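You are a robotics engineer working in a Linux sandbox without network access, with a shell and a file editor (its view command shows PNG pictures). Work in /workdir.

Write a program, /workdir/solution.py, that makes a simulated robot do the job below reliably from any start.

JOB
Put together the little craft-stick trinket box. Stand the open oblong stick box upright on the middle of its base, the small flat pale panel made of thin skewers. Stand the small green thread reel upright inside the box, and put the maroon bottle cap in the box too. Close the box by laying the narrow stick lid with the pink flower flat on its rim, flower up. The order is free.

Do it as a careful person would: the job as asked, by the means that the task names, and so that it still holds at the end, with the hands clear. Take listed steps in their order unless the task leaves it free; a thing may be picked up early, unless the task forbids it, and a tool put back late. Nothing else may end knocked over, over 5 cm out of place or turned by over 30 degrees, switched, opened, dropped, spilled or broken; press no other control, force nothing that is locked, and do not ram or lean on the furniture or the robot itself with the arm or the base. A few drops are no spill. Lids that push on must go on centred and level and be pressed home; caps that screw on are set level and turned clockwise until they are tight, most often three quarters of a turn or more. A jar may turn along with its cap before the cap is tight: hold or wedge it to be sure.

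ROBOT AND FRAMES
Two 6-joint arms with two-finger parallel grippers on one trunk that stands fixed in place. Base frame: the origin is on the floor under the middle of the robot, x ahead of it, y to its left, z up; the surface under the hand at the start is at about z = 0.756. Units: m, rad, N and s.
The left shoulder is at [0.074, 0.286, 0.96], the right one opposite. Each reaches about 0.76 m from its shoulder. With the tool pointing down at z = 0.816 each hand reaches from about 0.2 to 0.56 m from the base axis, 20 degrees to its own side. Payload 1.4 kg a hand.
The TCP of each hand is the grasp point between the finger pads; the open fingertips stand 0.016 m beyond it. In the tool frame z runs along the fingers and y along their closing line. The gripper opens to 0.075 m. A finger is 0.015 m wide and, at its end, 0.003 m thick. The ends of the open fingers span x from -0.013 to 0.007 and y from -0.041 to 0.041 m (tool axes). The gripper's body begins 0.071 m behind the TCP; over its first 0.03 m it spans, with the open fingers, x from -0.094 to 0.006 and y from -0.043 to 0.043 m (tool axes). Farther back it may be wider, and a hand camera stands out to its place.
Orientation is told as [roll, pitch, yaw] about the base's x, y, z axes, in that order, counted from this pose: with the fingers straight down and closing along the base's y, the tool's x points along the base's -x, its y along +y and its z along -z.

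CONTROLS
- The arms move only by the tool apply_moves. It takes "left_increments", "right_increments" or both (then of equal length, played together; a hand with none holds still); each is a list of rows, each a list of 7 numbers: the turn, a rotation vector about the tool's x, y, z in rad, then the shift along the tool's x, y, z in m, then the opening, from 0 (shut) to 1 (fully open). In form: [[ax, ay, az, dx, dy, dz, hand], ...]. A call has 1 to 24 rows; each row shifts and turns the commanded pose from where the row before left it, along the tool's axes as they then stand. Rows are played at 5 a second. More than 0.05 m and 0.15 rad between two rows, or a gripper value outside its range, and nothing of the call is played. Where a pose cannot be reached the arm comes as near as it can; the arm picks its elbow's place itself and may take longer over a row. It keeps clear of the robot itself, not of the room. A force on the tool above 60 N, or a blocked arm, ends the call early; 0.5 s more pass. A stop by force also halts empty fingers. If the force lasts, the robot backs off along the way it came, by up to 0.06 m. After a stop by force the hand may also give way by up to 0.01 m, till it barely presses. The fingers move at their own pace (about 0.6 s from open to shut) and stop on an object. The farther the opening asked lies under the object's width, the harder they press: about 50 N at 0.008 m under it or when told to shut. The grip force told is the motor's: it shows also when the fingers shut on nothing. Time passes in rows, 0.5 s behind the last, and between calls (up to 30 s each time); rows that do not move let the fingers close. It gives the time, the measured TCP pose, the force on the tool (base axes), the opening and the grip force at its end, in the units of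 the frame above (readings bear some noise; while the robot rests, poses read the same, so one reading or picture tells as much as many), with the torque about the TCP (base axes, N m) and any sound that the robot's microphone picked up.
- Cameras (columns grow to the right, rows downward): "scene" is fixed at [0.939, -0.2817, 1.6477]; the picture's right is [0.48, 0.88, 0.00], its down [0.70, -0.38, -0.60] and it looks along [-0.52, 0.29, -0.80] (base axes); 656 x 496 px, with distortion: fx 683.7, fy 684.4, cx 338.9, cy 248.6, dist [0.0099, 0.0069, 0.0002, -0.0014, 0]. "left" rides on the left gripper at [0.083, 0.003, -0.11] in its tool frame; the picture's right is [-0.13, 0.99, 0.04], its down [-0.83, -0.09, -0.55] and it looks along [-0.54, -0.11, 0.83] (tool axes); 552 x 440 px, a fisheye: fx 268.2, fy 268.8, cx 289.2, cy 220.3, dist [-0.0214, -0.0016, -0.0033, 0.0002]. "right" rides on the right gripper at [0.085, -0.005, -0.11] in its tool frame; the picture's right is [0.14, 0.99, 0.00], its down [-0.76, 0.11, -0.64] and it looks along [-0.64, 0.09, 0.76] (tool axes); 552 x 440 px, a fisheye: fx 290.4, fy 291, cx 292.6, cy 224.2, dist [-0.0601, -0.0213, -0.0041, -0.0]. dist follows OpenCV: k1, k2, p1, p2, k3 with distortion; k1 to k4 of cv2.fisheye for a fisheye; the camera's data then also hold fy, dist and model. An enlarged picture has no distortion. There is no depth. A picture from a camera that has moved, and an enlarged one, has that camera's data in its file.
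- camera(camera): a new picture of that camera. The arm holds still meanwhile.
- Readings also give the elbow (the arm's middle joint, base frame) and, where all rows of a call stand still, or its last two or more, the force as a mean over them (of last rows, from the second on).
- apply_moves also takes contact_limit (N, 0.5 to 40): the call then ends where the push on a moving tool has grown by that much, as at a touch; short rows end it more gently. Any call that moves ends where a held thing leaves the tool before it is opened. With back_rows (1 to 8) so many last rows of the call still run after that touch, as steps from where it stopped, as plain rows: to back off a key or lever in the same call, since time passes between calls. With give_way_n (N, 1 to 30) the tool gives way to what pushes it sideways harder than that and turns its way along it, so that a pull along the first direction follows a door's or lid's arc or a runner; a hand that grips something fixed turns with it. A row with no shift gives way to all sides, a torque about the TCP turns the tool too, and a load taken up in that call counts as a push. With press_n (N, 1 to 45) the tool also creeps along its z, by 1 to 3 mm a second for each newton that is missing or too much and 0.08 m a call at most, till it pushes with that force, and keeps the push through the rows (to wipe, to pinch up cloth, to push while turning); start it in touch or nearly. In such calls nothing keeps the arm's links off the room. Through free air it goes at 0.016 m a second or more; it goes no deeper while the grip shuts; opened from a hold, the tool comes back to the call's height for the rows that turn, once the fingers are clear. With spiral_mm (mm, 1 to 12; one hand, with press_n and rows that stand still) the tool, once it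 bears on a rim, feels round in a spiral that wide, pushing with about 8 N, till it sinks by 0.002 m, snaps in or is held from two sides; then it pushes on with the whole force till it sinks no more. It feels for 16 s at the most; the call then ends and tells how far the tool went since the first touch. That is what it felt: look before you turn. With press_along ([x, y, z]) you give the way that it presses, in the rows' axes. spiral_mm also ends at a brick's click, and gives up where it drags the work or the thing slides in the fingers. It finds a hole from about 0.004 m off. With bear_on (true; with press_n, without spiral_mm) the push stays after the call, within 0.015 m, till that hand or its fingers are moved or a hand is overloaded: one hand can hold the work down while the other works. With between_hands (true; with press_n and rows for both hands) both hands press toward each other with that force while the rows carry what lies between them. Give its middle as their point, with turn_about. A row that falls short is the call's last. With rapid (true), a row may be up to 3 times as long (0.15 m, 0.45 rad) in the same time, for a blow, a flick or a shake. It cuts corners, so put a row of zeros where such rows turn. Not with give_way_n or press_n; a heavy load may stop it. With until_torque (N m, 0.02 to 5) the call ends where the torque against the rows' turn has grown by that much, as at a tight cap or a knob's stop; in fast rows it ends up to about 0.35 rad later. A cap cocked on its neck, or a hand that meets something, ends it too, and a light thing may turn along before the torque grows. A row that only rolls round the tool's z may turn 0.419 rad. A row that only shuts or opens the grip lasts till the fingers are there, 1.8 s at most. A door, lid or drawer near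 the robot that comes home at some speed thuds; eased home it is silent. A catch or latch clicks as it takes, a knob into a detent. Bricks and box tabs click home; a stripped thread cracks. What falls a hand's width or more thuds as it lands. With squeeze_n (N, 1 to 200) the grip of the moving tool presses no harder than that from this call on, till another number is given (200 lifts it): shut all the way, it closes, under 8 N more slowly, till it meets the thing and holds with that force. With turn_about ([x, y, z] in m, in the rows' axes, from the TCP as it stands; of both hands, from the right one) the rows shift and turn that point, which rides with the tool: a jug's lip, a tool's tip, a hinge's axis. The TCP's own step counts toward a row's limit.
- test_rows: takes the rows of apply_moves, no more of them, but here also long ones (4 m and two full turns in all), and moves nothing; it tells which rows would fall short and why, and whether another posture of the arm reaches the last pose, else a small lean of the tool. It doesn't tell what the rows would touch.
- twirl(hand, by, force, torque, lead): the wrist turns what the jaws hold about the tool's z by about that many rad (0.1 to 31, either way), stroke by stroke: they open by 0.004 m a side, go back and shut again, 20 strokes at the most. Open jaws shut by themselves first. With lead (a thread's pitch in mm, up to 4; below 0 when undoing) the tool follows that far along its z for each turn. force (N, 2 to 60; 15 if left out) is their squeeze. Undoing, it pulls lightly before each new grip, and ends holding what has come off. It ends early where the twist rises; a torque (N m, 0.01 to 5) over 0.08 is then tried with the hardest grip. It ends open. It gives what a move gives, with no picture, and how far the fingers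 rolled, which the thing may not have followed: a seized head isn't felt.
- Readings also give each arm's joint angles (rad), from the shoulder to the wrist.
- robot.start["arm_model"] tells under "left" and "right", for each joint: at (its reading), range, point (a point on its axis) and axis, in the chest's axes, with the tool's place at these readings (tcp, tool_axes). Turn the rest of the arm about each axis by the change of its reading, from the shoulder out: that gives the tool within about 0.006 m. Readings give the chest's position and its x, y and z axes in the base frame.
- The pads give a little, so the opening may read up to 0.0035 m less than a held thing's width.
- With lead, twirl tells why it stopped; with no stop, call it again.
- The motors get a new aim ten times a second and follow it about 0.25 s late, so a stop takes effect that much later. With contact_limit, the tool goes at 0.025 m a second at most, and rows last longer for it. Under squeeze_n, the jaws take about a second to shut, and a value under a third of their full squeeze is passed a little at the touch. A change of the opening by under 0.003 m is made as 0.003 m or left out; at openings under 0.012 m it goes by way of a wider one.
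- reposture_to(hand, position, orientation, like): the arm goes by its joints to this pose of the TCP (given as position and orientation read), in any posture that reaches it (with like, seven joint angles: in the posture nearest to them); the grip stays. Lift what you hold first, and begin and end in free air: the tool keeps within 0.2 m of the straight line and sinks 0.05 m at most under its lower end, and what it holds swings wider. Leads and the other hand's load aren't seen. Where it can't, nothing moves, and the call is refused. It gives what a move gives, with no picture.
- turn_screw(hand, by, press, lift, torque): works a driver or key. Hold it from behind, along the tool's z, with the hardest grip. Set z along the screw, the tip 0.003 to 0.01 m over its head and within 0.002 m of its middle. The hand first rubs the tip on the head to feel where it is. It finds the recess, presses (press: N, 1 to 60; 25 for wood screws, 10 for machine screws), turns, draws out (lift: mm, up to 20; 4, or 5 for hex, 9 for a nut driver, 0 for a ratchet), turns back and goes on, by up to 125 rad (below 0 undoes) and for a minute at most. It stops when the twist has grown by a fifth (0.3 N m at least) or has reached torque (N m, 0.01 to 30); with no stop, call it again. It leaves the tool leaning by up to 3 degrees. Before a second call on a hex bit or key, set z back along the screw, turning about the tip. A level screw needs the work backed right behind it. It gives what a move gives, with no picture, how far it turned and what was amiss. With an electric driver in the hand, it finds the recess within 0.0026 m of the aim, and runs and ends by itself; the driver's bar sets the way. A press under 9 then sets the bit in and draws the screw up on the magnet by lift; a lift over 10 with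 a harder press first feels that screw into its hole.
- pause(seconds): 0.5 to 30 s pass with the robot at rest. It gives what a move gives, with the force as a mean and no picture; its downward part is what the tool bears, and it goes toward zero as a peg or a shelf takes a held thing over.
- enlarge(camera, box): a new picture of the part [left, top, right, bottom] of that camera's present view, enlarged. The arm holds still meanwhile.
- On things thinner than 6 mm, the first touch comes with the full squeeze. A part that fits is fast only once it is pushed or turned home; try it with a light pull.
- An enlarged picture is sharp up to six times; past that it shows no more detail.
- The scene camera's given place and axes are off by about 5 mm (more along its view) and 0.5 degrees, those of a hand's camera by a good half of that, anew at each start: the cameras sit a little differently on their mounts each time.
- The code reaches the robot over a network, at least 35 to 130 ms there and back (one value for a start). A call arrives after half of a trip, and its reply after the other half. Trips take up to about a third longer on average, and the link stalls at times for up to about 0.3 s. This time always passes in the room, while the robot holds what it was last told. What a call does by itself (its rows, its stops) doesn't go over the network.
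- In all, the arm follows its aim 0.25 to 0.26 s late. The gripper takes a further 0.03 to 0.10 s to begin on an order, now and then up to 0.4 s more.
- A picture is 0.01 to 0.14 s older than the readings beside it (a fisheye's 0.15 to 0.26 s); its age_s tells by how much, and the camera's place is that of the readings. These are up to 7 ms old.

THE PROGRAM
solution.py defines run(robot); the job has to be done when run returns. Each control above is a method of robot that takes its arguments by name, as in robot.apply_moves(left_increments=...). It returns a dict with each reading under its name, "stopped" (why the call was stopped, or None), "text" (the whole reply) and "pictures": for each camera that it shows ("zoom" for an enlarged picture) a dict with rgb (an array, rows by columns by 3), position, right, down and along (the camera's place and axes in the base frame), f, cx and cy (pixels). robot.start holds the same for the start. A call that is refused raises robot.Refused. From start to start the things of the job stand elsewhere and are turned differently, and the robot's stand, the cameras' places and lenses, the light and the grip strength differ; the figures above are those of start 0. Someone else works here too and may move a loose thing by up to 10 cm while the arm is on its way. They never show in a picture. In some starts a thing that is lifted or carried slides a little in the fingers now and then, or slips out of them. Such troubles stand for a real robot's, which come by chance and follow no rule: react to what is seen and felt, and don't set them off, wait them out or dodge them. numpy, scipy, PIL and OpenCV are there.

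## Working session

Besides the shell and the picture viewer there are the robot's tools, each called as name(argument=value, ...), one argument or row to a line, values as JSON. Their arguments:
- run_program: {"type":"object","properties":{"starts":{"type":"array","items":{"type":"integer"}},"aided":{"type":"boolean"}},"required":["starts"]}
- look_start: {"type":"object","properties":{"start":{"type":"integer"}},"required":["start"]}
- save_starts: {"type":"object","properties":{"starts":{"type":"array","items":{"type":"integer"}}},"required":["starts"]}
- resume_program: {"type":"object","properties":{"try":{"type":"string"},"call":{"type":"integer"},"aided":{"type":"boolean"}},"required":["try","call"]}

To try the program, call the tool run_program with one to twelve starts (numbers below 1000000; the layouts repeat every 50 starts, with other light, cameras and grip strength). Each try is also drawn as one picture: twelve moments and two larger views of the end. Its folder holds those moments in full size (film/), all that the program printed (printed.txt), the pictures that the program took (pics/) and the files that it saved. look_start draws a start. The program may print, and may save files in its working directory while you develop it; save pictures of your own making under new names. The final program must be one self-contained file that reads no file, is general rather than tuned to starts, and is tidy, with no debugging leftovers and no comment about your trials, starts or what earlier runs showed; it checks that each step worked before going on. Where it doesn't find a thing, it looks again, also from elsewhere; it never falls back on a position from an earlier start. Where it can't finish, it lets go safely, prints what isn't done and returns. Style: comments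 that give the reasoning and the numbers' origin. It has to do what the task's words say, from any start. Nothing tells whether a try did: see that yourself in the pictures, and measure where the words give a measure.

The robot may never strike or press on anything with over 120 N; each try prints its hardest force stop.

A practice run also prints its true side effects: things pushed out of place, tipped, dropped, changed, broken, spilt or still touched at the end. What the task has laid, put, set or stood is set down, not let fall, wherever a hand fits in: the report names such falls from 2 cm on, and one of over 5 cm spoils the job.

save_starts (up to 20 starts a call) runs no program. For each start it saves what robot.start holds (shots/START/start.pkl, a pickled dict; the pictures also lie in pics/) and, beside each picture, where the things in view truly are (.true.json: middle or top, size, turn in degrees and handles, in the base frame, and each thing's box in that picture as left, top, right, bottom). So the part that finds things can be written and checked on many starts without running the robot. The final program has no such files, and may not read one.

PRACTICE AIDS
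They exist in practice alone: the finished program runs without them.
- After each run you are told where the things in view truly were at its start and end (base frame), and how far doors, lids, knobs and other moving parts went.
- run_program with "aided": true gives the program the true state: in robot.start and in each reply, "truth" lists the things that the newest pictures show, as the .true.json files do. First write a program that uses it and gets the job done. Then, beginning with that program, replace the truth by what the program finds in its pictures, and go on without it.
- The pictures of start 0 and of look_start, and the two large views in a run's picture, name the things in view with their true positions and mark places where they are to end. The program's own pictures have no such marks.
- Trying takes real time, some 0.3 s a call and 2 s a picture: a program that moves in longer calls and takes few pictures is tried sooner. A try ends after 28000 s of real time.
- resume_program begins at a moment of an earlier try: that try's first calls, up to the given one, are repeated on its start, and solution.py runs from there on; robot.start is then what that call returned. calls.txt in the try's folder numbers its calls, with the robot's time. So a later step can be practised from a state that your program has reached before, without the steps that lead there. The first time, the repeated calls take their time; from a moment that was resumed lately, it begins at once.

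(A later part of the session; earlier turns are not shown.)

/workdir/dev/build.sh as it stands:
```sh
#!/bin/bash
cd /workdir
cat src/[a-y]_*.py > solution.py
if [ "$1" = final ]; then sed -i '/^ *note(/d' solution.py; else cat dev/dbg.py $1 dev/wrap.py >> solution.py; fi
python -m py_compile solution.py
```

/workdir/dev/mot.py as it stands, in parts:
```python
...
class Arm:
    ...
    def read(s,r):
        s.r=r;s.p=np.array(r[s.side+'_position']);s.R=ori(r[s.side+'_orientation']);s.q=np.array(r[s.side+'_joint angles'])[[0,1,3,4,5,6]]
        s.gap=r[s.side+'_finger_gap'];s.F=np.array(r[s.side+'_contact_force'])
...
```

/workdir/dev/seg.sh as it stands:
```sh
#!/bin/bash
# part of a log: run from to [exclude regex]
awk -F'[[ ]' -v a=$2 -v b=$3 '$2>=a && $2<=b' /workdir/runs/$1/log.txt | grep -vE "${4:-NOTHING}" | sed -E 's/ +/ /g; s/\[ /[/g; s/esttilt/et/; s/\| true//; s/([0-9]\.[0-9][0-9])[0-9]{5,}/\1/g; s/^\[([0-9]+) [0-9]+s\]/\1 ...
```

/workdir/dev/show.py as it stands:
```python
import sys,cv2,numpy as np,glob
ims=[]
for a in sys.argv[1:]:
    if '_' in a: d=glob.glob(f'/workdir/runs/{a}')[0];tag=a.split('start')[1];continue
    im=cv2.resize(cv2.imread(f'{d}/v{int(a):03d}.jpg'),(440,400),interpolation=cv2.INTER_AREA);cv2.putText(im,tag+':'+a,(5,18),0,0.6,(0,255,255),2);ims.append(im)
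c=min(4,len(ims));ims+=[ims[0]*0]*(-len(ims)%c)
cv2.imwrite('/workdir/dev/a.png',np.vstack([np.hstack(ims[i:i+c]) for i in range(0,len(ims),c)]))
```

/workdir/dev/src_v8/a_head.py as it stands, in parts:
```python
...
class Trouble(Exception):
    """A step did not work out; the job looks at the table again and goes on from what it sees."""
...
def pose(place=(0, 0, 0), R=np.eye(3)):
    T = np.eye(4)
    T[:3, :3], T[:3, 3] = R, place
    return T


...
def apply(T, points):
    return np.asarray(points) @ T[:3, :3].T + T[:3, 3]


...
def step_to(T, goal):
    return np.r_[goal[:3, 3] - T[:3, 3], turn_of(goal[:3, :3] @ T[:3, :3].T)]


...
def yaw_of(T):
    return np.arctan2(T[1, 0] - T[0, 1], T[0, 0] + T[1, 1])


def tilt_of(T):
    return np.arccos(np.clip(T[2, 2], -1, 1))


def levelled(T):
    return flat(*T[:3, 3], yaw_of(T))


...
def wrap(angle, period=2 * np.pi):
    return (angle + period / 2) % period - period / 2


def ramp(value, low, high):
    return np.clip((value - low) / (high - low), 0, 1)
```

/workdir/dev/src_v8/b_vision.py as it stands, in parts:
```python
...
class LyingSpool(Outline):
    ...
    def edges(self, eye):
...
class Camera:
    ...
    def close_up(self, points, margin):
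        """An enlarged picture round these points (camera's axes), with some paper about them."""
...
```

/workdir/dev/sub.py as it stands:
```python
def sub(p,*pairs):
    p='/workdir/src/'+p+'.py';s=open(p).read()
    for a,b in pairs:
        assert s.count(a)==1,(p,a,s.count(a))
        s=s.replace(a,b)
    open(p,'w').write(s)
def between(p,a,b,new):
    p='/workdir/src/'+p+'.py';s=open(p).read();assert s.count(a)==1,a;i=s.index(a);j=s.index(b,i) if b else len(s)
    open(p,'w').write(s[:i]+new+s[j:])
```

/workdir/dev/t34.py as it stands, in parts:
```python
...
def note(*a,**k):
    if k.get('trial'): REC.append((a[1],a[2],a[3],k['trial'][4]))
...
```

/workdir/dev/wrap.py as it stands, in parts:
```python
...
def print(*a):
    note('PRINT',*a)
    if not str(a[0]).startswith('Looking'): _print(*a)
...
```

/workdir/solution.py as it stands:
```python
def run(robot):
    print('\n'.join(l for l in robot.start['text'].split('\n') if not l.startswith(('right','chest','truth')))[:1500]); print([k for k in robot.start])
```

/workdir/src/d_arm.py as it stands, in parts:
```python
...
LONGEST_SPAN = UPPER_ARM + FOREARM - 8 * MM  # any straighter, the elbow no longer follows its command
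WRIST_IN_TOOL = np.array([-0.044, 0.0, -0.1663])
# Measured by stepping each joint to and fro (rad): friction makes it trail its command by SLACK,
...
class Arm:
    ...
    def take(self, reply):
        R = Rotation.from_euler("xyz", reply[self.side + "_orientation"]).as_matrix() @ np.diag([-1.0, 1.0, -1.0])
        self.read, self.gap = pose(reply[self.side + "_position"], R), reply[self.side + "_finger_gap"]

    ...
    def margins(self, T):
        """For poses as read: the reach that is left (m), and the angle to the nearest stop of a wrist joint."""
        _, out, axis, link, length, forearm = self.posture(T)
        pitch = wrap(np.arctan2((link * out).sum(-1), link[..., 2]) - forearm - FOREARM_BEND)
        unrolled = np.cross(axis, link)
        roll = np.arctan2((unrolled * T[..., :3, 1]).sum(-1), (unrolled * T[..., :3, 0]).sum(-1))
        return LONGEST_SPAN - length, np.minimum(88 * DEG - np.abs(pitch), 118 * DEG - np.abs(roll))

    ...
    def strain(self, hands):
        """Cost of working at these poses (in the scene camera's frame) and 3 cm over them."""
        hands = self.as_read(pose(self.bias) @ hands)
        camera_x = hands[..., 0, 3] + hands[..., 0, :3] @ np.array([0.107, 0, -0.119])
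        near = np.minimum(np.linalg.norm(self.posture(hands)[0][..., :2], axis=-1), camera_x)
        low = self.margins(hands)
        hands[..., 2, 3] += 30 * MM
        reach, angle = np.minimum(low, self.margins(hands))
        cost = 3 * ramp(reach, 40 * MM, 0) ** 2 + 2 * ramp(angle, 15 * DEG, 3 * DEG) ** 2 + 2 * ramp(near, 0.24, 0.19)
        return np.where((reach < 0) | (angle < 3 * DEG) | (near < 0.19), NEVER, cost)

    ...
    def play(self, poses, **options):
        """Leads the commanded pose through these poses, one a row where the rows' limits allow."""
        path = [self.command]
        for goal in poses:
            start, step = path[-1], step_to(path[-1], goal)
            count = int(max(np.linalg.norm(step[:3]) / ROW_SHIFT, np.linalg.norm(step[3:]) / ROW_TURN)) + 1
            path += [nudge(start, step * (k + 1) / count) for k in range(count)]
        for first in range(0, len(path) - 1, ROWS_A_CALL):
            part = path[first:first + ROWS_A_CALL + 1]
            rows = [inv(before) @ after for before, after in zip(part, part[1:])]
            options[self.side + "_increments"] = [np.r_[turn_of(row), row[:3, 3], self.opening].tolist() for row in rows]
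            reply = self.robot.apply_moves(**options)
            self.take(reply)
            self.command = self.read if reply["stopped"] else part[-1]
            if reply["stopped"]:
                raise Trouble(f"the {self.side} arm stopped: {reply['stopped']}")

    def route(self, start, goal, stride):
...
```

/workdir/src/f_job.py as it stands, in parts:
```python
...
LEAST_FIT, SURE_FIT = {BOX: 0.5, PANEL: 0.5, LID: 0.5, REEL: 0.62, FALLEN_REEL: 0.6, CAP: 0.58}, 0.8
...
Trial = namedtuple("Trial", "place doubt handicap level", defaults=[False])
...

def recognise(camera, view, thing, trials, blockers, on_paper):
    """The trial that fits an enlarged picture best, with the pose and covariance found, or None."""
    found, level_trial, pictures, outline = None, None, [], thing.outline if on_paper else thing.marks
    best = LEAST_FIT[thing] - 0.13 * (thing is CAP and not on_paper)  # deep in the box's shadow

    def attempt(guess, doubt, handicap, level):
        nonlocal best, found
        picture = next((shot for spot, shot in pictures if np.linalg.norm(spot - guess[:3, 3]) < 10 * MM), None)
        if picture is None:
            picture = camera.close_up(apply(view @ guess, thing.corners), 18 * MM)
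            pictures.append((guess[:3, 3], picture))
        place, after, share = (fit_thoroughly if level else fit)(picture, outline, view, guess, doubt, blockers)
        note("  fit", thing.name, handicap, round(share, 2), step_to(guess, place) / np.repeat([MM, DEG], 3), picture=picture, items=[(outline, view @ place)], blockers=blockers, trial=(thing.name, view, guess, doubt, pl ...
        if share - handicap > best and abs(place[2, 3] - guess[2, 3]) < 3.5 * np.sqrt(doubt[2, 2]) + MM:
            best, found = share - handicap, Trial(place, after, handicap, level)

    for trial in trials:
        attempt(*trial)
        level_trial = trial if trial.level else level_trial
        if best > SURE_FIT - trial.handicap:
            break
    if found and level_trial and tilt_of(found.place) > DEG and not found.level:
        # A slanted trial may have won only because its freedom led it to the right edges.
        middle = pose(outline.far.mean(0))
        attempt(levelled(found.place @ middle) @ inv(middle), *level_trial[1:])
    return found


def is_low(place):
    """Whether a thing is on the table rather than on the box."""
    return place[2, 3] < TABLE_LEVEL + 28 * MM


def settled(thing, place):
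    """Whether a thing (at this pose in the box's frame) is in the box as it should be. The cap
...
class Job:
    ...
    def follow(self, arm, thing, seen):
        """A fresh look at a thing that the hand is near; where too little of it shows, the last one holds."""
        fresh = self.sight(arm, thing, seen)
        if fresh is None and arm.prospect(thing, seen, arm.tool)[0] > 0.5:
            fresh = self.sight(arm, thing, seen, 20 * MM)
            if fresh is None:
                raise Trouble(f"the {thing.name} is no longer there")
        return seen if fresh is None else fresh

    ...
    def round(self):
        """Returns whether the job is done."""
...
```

```bash
cd /workdir; cat > /tmp/x.py <<'EOF'
def run(robot):
    robot=robot.r
    st=robot.start
    print('range',st['arm_model']['left']['range'])
    pics={k:robot.camera(camera=k)['pictures'][k] for k in ('left','scene')}
    st['pictures']=pics
    arm=Arm(robot,'left')
    print('margins',np.array(arm.margins(arm.read))/(MM,DEG),'joints',st['left_joint angles'])
    def raw(rows):
        r=robot.apply_moves(left_increments=rows);arm.take(r)
        print(r['clock'],r['left_position'],r['left_orientation'],r['left_joint angles'],r['stopped'],[v for k,v in r.items() if 'reach' in k],'margins',np.array(arm.margins(arm.read))/(MM,DEG))
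    def world(v): return [0,0,0,*(arm.read[:3,:3].T@v),0.3]
    raw([world(np.zeros(3))]*2)
    raw([world(np.array([0,0,-.02]))])
    raw([world(np.array([0,0,-.02]))])
    for k in range(8): raw([world(np.array([0,0,.01]))])
    raw([world(np.array([0,0,-.02]))]*2)
    raw([world(np.array([0,0,.02]))]*6+[world(np.array([0,0,-.02]))]*6)
EOF
dev/build.sh /tmp/x.py
```

```text
(no output)
```

resume_program(
  try="038_start169",
  call=281,
)

```text
start 169: the program ran to its end; ended at 240 s after 15 calls; force stops 0; side effects: none; picture: runs/040_start169/film.png
truly, at the start (base frame, m): stick box middle [0.473, -0.152, 0.78], turned -21.0 degrees; middle of the skewer panel, across the skewers top [0.523, 0.16, 0.764], turned -15.0 degrees; green thread reel middle [0.4, 0.302, 0.767], turned -80.0 degrees; stick box top [0.472, -0.155, 0.766], turned -16.0 degrees; maroon bottle cap middle [0.366, 0.365, 0.763], turned 132.0 degrees; flower lid middle [0.407, -0.037, 0.77], turned -139.0 degrees; peg lever middle [0.434, 0.201, 0.768], turned to -0.0 degrees (shut 0.0, open 16.0); clamping peg middle [0.434, 0.208, 0.76], turned -85.0 degrees; skewer panel middle [0.523, 0.16, 0.761], turned -15.0 degrees
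truly, at the end (base frame, m): stick box middle [0.518, 0.157, 0.787], turned 70.0 degrees; middle of the skewer panel, across the skewers top [0.523, 0.16, 0.764], turned -15.0 degrees; green thread reel middle [0.526, 0.178, 0.783], turned 173.0 degrees; stick box top [0.52, 0.157, 0.773], turned 74.0 degrees; maroon bottle cap middle [0.516, 0.138, 0.779], turned 68.0 degrees; flower lid middle [0.407, -0.037, 0.77], turned -139.0 degrees; peg lever middle [0.434, 0.201, 0.768], turned to -0.0 degrees (shut 0.0, open 16.0); clamping peg middle [0.434, 0.208, 0.76], turned -85.0 degrees; skewer panel middle [0.523, 0.16, 0.761], turned -15.0 degrees; pen stand with a star middle [0.728, 0.135, 0.799], turned -105.0 degrees; braided stick pot middle [0.82, 0.195, 0.884], turned -79.0 degrees; turf offcut middle [0.74, 0.459, 0.761], turned -85.0 degrees; pink-lined stick pot middle [0.884, 0.187, 0.881], turned -79.0 degrees; olive lattice basket middle [0.865, 0.155, 0.854], turned -111.0 degrees; small brown stand middle [0.871, 0.147, 0.794], turned -111.0 degrees; square stick pot middle [0.804, 0.032, 0.78], turned -123.0 degrees
truly, parts that move: peg lever turns from 0 (shut) to 16 (open) degrees: -0 at the start, -0 to -0 on the way, -0 at the end
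range [[-2.58309, 3.01942], [-1.53589, 2.05949], [0.0, 0.0], [0.03491, 3.05433], [-1.53589, 1.53589], [0.03491, 3.10669], [-2.05949, 2.05949]]
margins [19.5  0.3] joints [0.068, 0.728, 0.0, 0.895, 1.531, 1.215, -1.496]
229.1 [0.495, 0.2535, 0.9588] [-0.042, -0.354, -1.553] [0.068, 0.73, 0.0, 0.895, 1.531, 1.215, -1.496] None [] margins [19.3  0.2]
229.9 [0.4916, 0.2554, 0.9313] [-0.056, -0.351, -1.546] [0.065, 0.709, 0.0, 1.04, 1.421, 1.216, -1.496] None [] margins [32.7  6.6]
230.8 [0.4923, 0.2553, 0.914] [-0.051, -0.353, -1.548] [0.065, 0.703, 0.0, 1.117, 1.344, 1.216, -1.496] None [] margins [40.8 11. ]
231.6 [0.4907, 0.2547, 0.921] [-0.056, -0.351, -1.548] [0.066, 0.702, 0.0, 1.093, 1.374, 1.216, -1.496] None [] margins [38.1  9.2]
232.4 [0.4935, 0.2552, 0.9352] [-0.04, -0.352, -1.552] [0.065, 0.7, 0.0, 1.037, 1.415, 1.216, -1.496] None [] margins [32.4  6.9]
233.2 [0.4926, 0.2554, 0.9478] [-0.038, -0.352, -1.552] [0.065, 0.7, 0.0, 0.988, 1.464, 1.216, -1.496] None [] margins [27.7  4.1]
234.1 [0.4926, 0.2551, 0.9598] [-0.031, -0.353, -1.555] [0.065, 0.7, 0.0, 0.941, 1.504, 1.216, -1.496] None [] margins [23.1  1.7]
235.1 [0.4915, 0.2544, 0.9697] [-0.026, -0.353, -1.559] [0.068, 0.698, 0.0, 0.904, 1.538, 1.218, -1.496] None [] margins [19.9 -0.3]
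235.9 [0.4915, 0.255, 0.9694] [-0.026, -0.351, -1.559] [0.066, 0.698, 0.0, 0.904, 1.538, 1.218, -1.496] None ['row 1 (row 1: joint 4 at its end (1 is at the shoulder); short by 0.012 m and 0.0 rad)'] margins [20.  -0.2]
236.8 [0.4914, 0.2559, 0.9683] [-0.028, -0.352, -1.552] [0.065, 0.698, 0.0, 0.908, 1.536, 1.218, -1.492] None ['row 1 (row 1: joint 4 at its end (1 is at the shoulder); short by 0.008 m and 0.0 rad)'] margins [20.5  0.1]
237.6 [0.491, 0.2549, 0.9673] [-0.031, -0.351, -1.554] [0.066, 0.696, 0.0, 0.915, 1.532, 1.218, -1.492] None ['row 1 (row 1: joint 4 at its end (1 is at the shoulder); short by 0.007 m and 0.0 rad)'] margins [20.7  0.1]
238.6 [0.4899, 0.2559, 0.9261] [-0.035, -0.351, -1.55] [0.065, 0.674, 0.0, 1.117, 1.358, 1.218, -1.492] None [] margins [41.  10.3]
239.9 [0.4892, 0.2551, 0.9783] [-0.007, -0.352, -1.562] [0.066, 0.67, 0.0, 0.915, 1.536, 1.218, -1.492] None ['row 3 (row 3: joint 4 at its end (1 is at the shoulder); short by 0.017 m and 0.0 rad)'] margins [21.1 -0.1]
```

```bash
cd /workdir; cat > /tmp/e.py <<'EOF'
exec(open('/workdir/dev/sub.py').read())
sub('d_arm',('''            self.command = self.read if reply["stopped"] else part[-1]
            if reply["stopped"]:
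                raise Trouble(f"the {self.side} arm stopped: {reply['stopped']}")
''','''            # A row that is out of reach ends the call too, and the command stays where the arm got to.
            short = any(name.startswith(self.side + " hand out of reach") for name in reply)
            self.command = self.read if reply["stopped"] or short else part[-1]
            if reply["stopped"] or short and np.linalg.norm((path[-1] - self.read)[:3, 3]) > 20 * MM:
                raise Trouble(f"the {self.side} arm stopped: {reply['stopped'] or 'out of reach'}")
'''),
('''np.minimum(88 * DEG - np.abs(pitch), 118 * DEG - np.abs(roll))''','''np.minimum(MOST_PITCH - np.abs(pitch), MOST_ROLL - np.abs(roll))'''),
('''WRIST_IN_TOOL =''','''MOST_PITCH, MOST_ROLL = 86 * DEG, 116 * DEG  # 2 degrees short of the wrist's stops, since the command runs ahead
WRIST_IN_TOOL ='''),
('ramp(angle, 15 * DEG, 3 * DEG)','ramp(angle, 14 * DEG, 2 * DEG)'),('(angle < 3 * DEG)','(angle < 2 * DEG)'))
EOF
python /tmp/e.py; grep -B1 -A2 "TEXT clock" runs/033_start120/log.txt | cut -c1-160; dev/seg.sh 038_start168 150 168 "fit |calibrate|hold" 170 | cut -c1-170 | tail -12; dev/seg.sh 038_start172 98 110 "fit |calibrate|hold" 170 | cut -c1-170 | tail -12
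```

```text
[372 274s]   gap 40.0 expected 37.0
[373 277s] TEXT clock: 277.1 []
[373 277s] PRINT Looking again, since the right arm stopped: stopped in row 3 (right hand): the held thing left the tool; the commanded pose is now the measured
[374 278s] TEXT clock: 277.6 []
[374 278s] PRINT Looking again, since the right arm stopped: stopped in row 1 (right hand): the held thing left the tool; the commanded pose is now the measured
[379 286s]   fit lid 0 0.18 [ 1.8  2.1  1.1 -0.   0.  -1.1] #274
151 miss [-1.1 2.4 -14.1 0.6 0.3 0.1] press 0.0 stalls 0 lead [5.8 13.4 -1.9 -3.2 5.2 2.6] margins [75.6 44.7]
153 look box [79.3 1. ]  [428.6 14.3 757. ] yaw 178 tilt 0 err [0.1 -0.6 2.2] et 0.0
154 miss [1.4 0.4 -13.9 0.3 -0. 0. ] press 0.5 stalls 0 lead [4.7 14.5 -3.9 7. 5. 1.3] margins [75.9 44.3]
156 look box [78.7 1. ]  [428.6 14.3 757. ] yaw 178 tilt 0 err [0.7 -0.8 2.1] et 0.0
157 miss [-1. 1.3 -10.9 0.6 0.5 -0.3] press 2.3 stalls 0 lead [5.6 18.6 -0.6 -3.6 5.3 2.8] margins [75.4 45.1]
159 look box [75.6 1. ]  [429.6 15.3 753. ] yaw 178 tilt 4 err [0.8 0.1 5.9] et 0.0
160 miss [1.5 1.4 -3.7 -1. 0.8 0.6] press 0.3 stalls 0 lead [5.3 14.2 -2.1 -1.6 3.5 3.3] margins [75.5 45.2]
162 look box [76.2 1. ]  [430.6 16.3 749. ] yaw 178 tilt 9 err [1.6 5.9 10.5] et 0.0
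163 miss [0. -0.1 -2. -0.5 0.7 2.5] press 2.2 stalls 0 lead [2.8 18.6 -1. -9.5 0.5 1.7] margins [75.4 45.2]
166 search box [(0.66, [-0.0, 4.0])] #128
167 look box [78. 0.9]  [431.6 16.4 749. ] yaw 177 tilt 10 err [0.8 6.3 10.9] et 0.0
168 PRINT Looking again, since that is too far for the left arm.
99 look cap [85. 2.]  [323. 7. 764.] yaw 106 tilt 0 err [9.2 1.9 -2.3] et 11.3
99 miss [0.3 0.1 -10.3 -1.6 -1.6 0.1] press 5.6 stalls 0 lead [-1.5 28. -5.6 -6.2 -3.9 1. ] margins [91.2 43.6]
101 look cap [85. 1.7]  [324. 11. 761.] yaw 107 tilt 20 err [6. -5.9 10.2] et 8.2
101 miss [-4. -8.5 -1. 0.7 -3.5 0.3] press 7.3 stalls 0 lead [1.4 31.6 6.6 -11. 10.3 1.9] margins [89.3 44. ]
103 look cap [85. 1.8]  [325. 13. 764.] yaw 107 tilt 0 err [3.7 -6.5 7.4] et 5.2
103 miss [-1.6 0.1 -1.1 2.5 -1.1 0.2] press 0.0 stalls 0 lead [3.5 -8.5 4.9 -4.4 6.9 3.2] margins [110. 50.2]
105 look cap [86.7 1.8]  [325. 13. 764.] yaw 107 tilt 0 err [2.6 -6.2 5.7] et 2.8
105 miss [-0.9 -0.5 -3. 2.9 0.2 0.2] press 2.6 stalls 1 lead [2.7 -10.4 17.9 -17.6 3.2 0.8] margins [121. 54.4]
107 look cap [83.3 1.9]  [325. 13. 764.] yaw 107 tilt 0 err [3.7 -5.9 4.5] et 0.8
107 miss [0.3 0.7 -0.3 2.8 0.9 0.6] press 0.3 stalls 0 lead [2.8 -8. 7.5 -6.3 4.1 3.4] margins [133.6 59.3]
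109 gap 0.8 expected 3.3
110 PRINT Looking again, since the fingers did not get the cap.
```

```bash
cd /workdir; dev/seg.sh 038_start168 128 168 "fit |calibrate|look box" 170 | cut -c1-150 | tail -26; dev/seg.sh 038_start172 80 99 "calibrate|hold|miss" 170 | cut -c1-150 | head -24
```

```text
130 miss [-0.2 0.1 -39.9 0.7 0.8 0. ] press 0.0 stalls 0 lead [4.3 -8.6 3.7 -4.5 6.9 4.8] margins [75.3 41.2]
133 hold cap 2.8 -0.12  [445. 11. 796.] yaw -173 tilt 8 err [0.2 2.4 8.2] et 2.8
133 miss [-2.1 1. -35.8 1.2 1.3 0. ] press 0.0 stalls 0 lead [2. -6.9 5.6 -2. 3.8 4.2] margins [78.6 43.2]
136 hold cap 2.8 -0.12  [443. 13. 794.] yaw -173 tilt 8 err [-0.2 1.3 8.9] et 2.7
136 miss [0.9 -0.6 -34.1 1. 0.9 -0. ] press 0.0 stalls 0 lead [2.6 -8.2 4. 7.7 4.6 4.3] margins [78.9 42.9]
139 hold cap 2.8 -0.12  [445. 11. 792.] yaw -173 tilt 8 err [-0.1 2. 7.6] et 3.0
139 miss [-1.4 1. -30.9 1.4 1.6 0.1] press 2.0 stalls 0 lead [2.7 -7.9 14.3 -12.7 5.5 3. ] margins [81.2 44.6]
142 hold cap 2.8 0.1  [444. 12. 786.] yaw -173 tilt 8 err [-0.3 1.4 9. ] et 7.2
142 miss [-0.2 0.1 -26.4 1.6 1.7 -0.1] press 1.5 stalls 0 lead [2.7 -6.9 11.6 -6.4 4.6 -4.6] margins [84.8 46.4]
145 hold cap 2.8 -0.12  [445. 11. 782.] yaw -173 tilt 9 err [-1.2 2.5 9. ] et 7.3
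145 miss [0.5 0.1 -22.2 1.7 2. -0.3] press 2.4 stalls 0 lead [2.9 -6.2 15.7 -11.8 5.8 -2.8] margins [87.8 48. ]
148 hold cap 2.8 -0.12  [446. 10. 780.] yaw -173 tilt 8 err [-1.3 2.9 8.4] et 6.6
148 miss [0.8 1.2 -20.3 0.6 0.4 0. ] press 2.2 stalls 0 lead [2.4 23.2 -14.5 11.3 4.5 3.1] margins [77.4 44.1]
151 hold cap 2.8 -0.12  [449. 9. 774.] yaw -173 tilt 8 err [-1.3 2. 8.4] et 6.6
151 miss [-1.1 2.4 -14.1 0.6 0.3 0.1] press 0.0 stalls 0 lead [5.8 13.4 -1.9 -3.2 5.2 2.6] margins [75.6 44.7]
154 hold cap 2.8 -0.12  [448. 11. 774.] yaw -173 tilt 8 err [-1.2 2.7 8.1] et 6.5
154 miss [1.4 0.4 -13.9 0.3 -0. 0. ] press 0.5 stalls 0 lead [4.7 14.5 -3.9 7. 5. 1.3] margins [75.9 44.3]
157 hold cap 2.8 -0.12  [451. 10. 771.] yaw -173 tilt 8 err [-1.2 2.4 8. ] et 6.6
157 miss [-1. 1.3 -10.9 0.6 0.5 -0.3] press 2.3 stalls 0 lead [5.6 18.6 -0.6 -3.6 5.3 2.8] margins [75.4 45.1]
160 hold cap 2.8 None  [449. 12. 764.] yaw -173 tilt 8 err [-0.6 2.4 7.6] et 5.0
160 miss [1.5 1.4 -3.7 -1. 0.8 0.6] press 0.3 stalls 0 lead [5.3 14.2 -2.1 -1.6 3.5 3.3] margins [75.5 45.2]
163 hold cap 2.8 None  [451. 14. 762.] yaw -173 tilt 9 err [-1. 2.5 8.5] et 5.5
163 miss [0. -0.1 -2. -0.5 0.7 2.5] press 2.2 stalls 0 lead [2.8 18.6 -1. -9.5 0.5 1.7] margins [75.4 45.2]
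166 search box [(0.66, [-0.0, 4.0])] #128
168 hold cap 2.8 None  [452. 13. 761.] yaw -170 tilt 10 err [-0.1 2.8 9.4] et 5.6
168 PRINT Looking again, since that is too far for the left arm.
80 fit cap -0.1 0.98 [-0.1 0. 0.1 0. -0. -0. ] #53
80 survey panel  [458.5 -109.6 764. ] yaw -55 tilt 0 err [3.7 -0.7 -4. ] et 0.0
80 survey box  [459. -106.5 771. ] yaw 126 tilt 0 err [5.3 -2.3 -4. ] et 0.0
80 survey lid  [328.4 -223.8 764. ] yaw 77 tilt 0 err [6.4 0.4 -4. ] et 0.0
80 survey reel  [508. 17. 764.] yaw -152 tilt 0 err [3.2 -2.8 -4. ] et 0.0
80 survey cap  [323. 7. 764.] yaw 106 tilt 0 err [6.9 -2.2 -4. ] et 0.0
80 fill plan: stay 7.3 move 1000.0
80 MOVE cap to box right lean 20 gap 0.016 cost 3.4 [-3.6 16.5 20.4]
83 search cap [(1.0, [3.0, -6.0]), (0.23, [5.0, 4.0]), (0.24, [1.0, -19.0])] #54
84 fit cap 0.0 0.68 [3.4 7.8 -8.9 -4.1 3.9 -0. ] #55
85 fit cap 0.0 0.67 [2. -2.7 -9.1 -3.9 3.8 -0. ] #56
86 fit cap 0.0 0.18 [0.2 1.8 -1.3 -0.2 0.5 0. ] #57
86 fit cap 0.0 0.67 [6.6 1.4 -9. -4.1 3.9 -0. ] #58
86 fit cap 0.15 0.85 [1.4 5.2 -4.4 -9.3 7.5 -0. ] #59
86 fit cap 0.0 0.7 [1.3 1.8 -6. -3.2 3.1 -0. ] #60
86 look cap [100. 2.3]  [323. 7. 764.] yaw 106 tilt 0 err [9.7 2.2 -4.5] et 12.0
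86 bias right [2.9 4.4 -0.5] shift [4.6 -1.3 -4.4] False
89 fit cap 0 0.83 [0.4 -0.1 -0.2 -0. 0.1 -0. ] #61
89 look cap [100. 2.3]  [323. 7. 764.] yaw 106 tilt 0 err [10.2 2.2 -4.8] et 12.0
91 fit cap 0 0.75 [-0.3 -1.7 1.7 2.9 -1.2 -0. ] #62
91 fit cap 0.12 0.82 [-1.1 -2.8 3.7 1. -0.5 -0. ] #63
91 look cap [100. 1.8]  [323. 7. 764.] yaw 106 tilt 0 err [9.8 0.4 -3. ] et 9.1
93 fit cap 0 0.8 [-0.1 0.7 0. -0.6 0.5 0. ] #64
93 fit cap 0.12 0.81 [-0.1 0.7 0. -0.7 0.4 0. ] #65
```

```bash
cd /workdir; grep -E "fit cap|hold cap|gap " runs/038_start168/log.txt | sed -n 8,26p | cut -c1-150; python dev/show.py 038_start172 55 59; cp dev/a.png dev/b.png
```

```text
[83 95s]   fit cap 0 1.0 [-1.3 -0.6 -0.8 -1.3 -0.7 -0. ] #59
[85 97s]   fit cap 0 0.96 [-0.8  0.6 -0.3 -1.3 -0.8 -0. ] #60
[87 98s]   fit cap 0 1.0 [ 0.1  0.1 -0.1 -1.3 -0.9 -0. ] #61
[89 98s]   fit cap 0 1.0 [-0.   1.3 -0.4 -1.4 -0.7 -0. ] #62
[91 99s]   fit cap 0 0.96 [-0.3 -0.6 -0.1 -1.3 -1.  -0. ] #63
[93 100s]   fit cap 0 0.96 [ 1.3 -0.1  0.2 -1.4 -1.  -0. ] #64
[95 104s]   gap 3.2 expected 3.3
[97 105s]   fit cap -0.12 1.0 [ 1.5 -1.5 -0.1  0.3 -1.1 -0.1] #65
[97 105s] hold cap 3.2 -0.12 | true [376. 199. 776.] yaw -54 tilt 1 err [-2.9 -3.6  2.8] esttilt 1.6
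[100 113s]   fit cap -0.12 0.69 [ 0.2 -0.1  0.1 -0.  -0.1  0. ] #66
[100 113s]   fit cap 0.1 0.91 [-0.4 -0.4 -0.3  0.8 -4.5 -0.2] #67
[100 113s] hold cap 2.8 -0.12 | true [447.   5. 817.] yaw -176 tilt 6 err [-2.1  0.1  6.3] esttilt 2.4
[104 115s]   fit cap -0.12 0.73 [ 0.2 -0.1  0.1 -0.  -0.   0. ] #70
[104 115s]   fit cap 0.1 0.93 [-0.6 -0.3  0.1  0.7 -4.9 -0.2] #71
[104 115s] hold cap 2.8 -0.12 | true [442.   9. 812.] yaw -173 tilt 8 err [-0.7  2.5  8.4] esttilt 2.5
[106 115s]   fit cap -0.12 0.73 [ 0.2 -0.1  0.1 -0.  -0.1  0. ] #73
[106 115s]   fit cap 0.1 0.93 [-0.6 -0.3  0.1  0.6 -4.9 -0.2] #74
[106 115s] hold cap 2.8 -0.12 | true [442.   9. 812.] yaw -173 tilt 8 err [-0.7  2.6  8.4] esttilt 2.4
[109 116s]   fit cap -0.12 0.73 [ 0.1 -0.1  0.1 -0.  -0.   0. ] #76
```

View /workdir/dev/b.png

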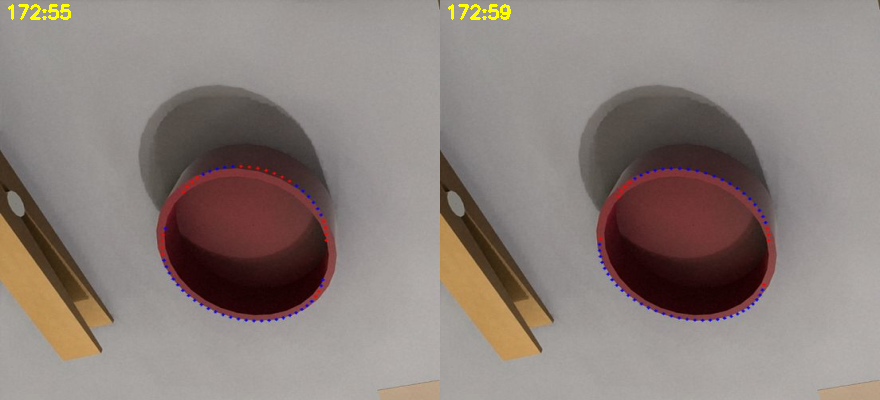

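```bash
cd /workdir; python dev/show.py 038_start168 65 70 71 76
```

```text
(no output)
```

View /workdir/dev/a.png

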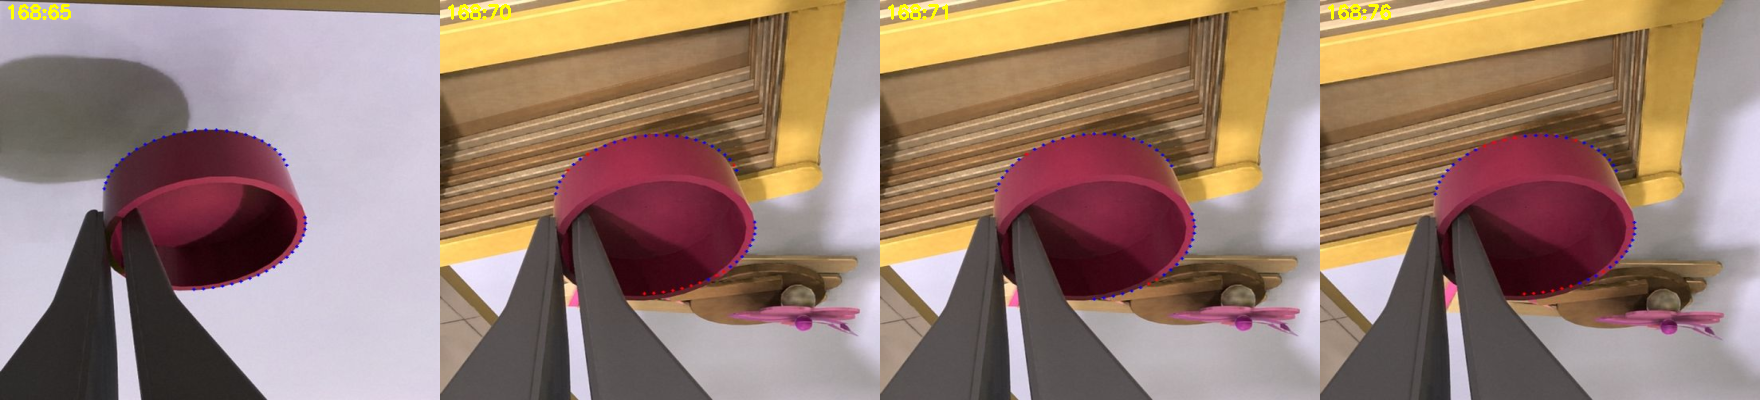

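```bash
cd /workdir; cat > /tmp/e.py <<'EOF'
exec(open('/workdir/dev/sub.py').read())
between('f_job','def recognise(','def is_low','''def recognise(camera, view, thing, trials, blockers, on_paper):
    """The trial that fits an enlarged picture best, with the pose and covariance found, or None."""
    # In some lights the cap's glossy side mirrors the paper, too.
    outlines = [thing.outline] * on_paper + [thing.marks] * (thing is CAP or not on_paper)
    found, level_trial, pictures = None, None, []
    best = LEAST_FIT[thing] - 0.13 * (thing is CAP and not on_paper)  # deep in the box's shadow

    def attempt(guess, doubt, handicap, level):
        nonlocal best, found
        picture = next((shot for spot, shot in pictures if np.linalg.norm(spot - guess[:3, 3]) < 10 * MM), None)
        if picture is None:
            picture = camera.close_up(apply(view @ guess, thing.corners), 18 * MM)
            pictures.append((guess[:3, 3], picture))
        for outline, extra in zip(outlines, (0, 0.1)):
            place, after, share = (fit_thoroughly if level else fit)(picture, outline, view, guess, doubt, blockers)
            note("  fit", thing.name, handicap + extra, round(share, 2), step_to(guess, place) / np.repeat([MM, DEG], 3), picture=picture, items=[(outline, view @ place)], blockers=blockers, trial=(thing.name, view, guess, doubt, place))
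            if share - handicap - extra > best and abs(place[2, 3] - guess[2, 3]) < 3.5 * np.sqrt(doubt[2, 2]) + MM:
                best, found = share - handicap - extra, Trial(place, after, handicap, level)
            if share > SURE_FIT:
                break

    for trial in trials:
        attempt(*trial)
        level_trial = trial if trial.level else level_trial
        if best > SURE_FIT - trial.handicap:
            break
    if found and level_trial and tilt_of(found.place) > DEG and not found.level:
        # A slanted trial may have won only because its freedom led it to the right edges.
        middle = pose(outlines[0].far.mean(0))
        attempt(levelled(found.place @ middle) @ inv(middle), *level_trial[1:])
    return found


''')
sub('f_job',('''            if fresh is None:
                raise Trouble(f"the {thing.name} is no longer there")''','''            if fresh is None or abs(wrap(yaw_of(fresh) - yaw_of(seen))) > 20 * DEG:
                raise Trouble(f"the {thing.name} is no longer as it was")'''),
('''    return place[2, 3] < TABLE_LEVEL + 28 * MM''','''    return bool(place[2, 3] < TABLE_LEVEL + 28 * MM)'''))
EOF
python /tmp/e.py; grep -n "def is_low" -B3 -A3 src/f_job.py; dev/build.sh && echo ok
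```

```text
60-    return found
61-
62-
63:def is_low(place):
64-    """Whether a thing is on the table rather than on the box."""
65-    return bool(place[2, 3] < TABLE_LEVEL + 28 * MM)
66-
ok
```

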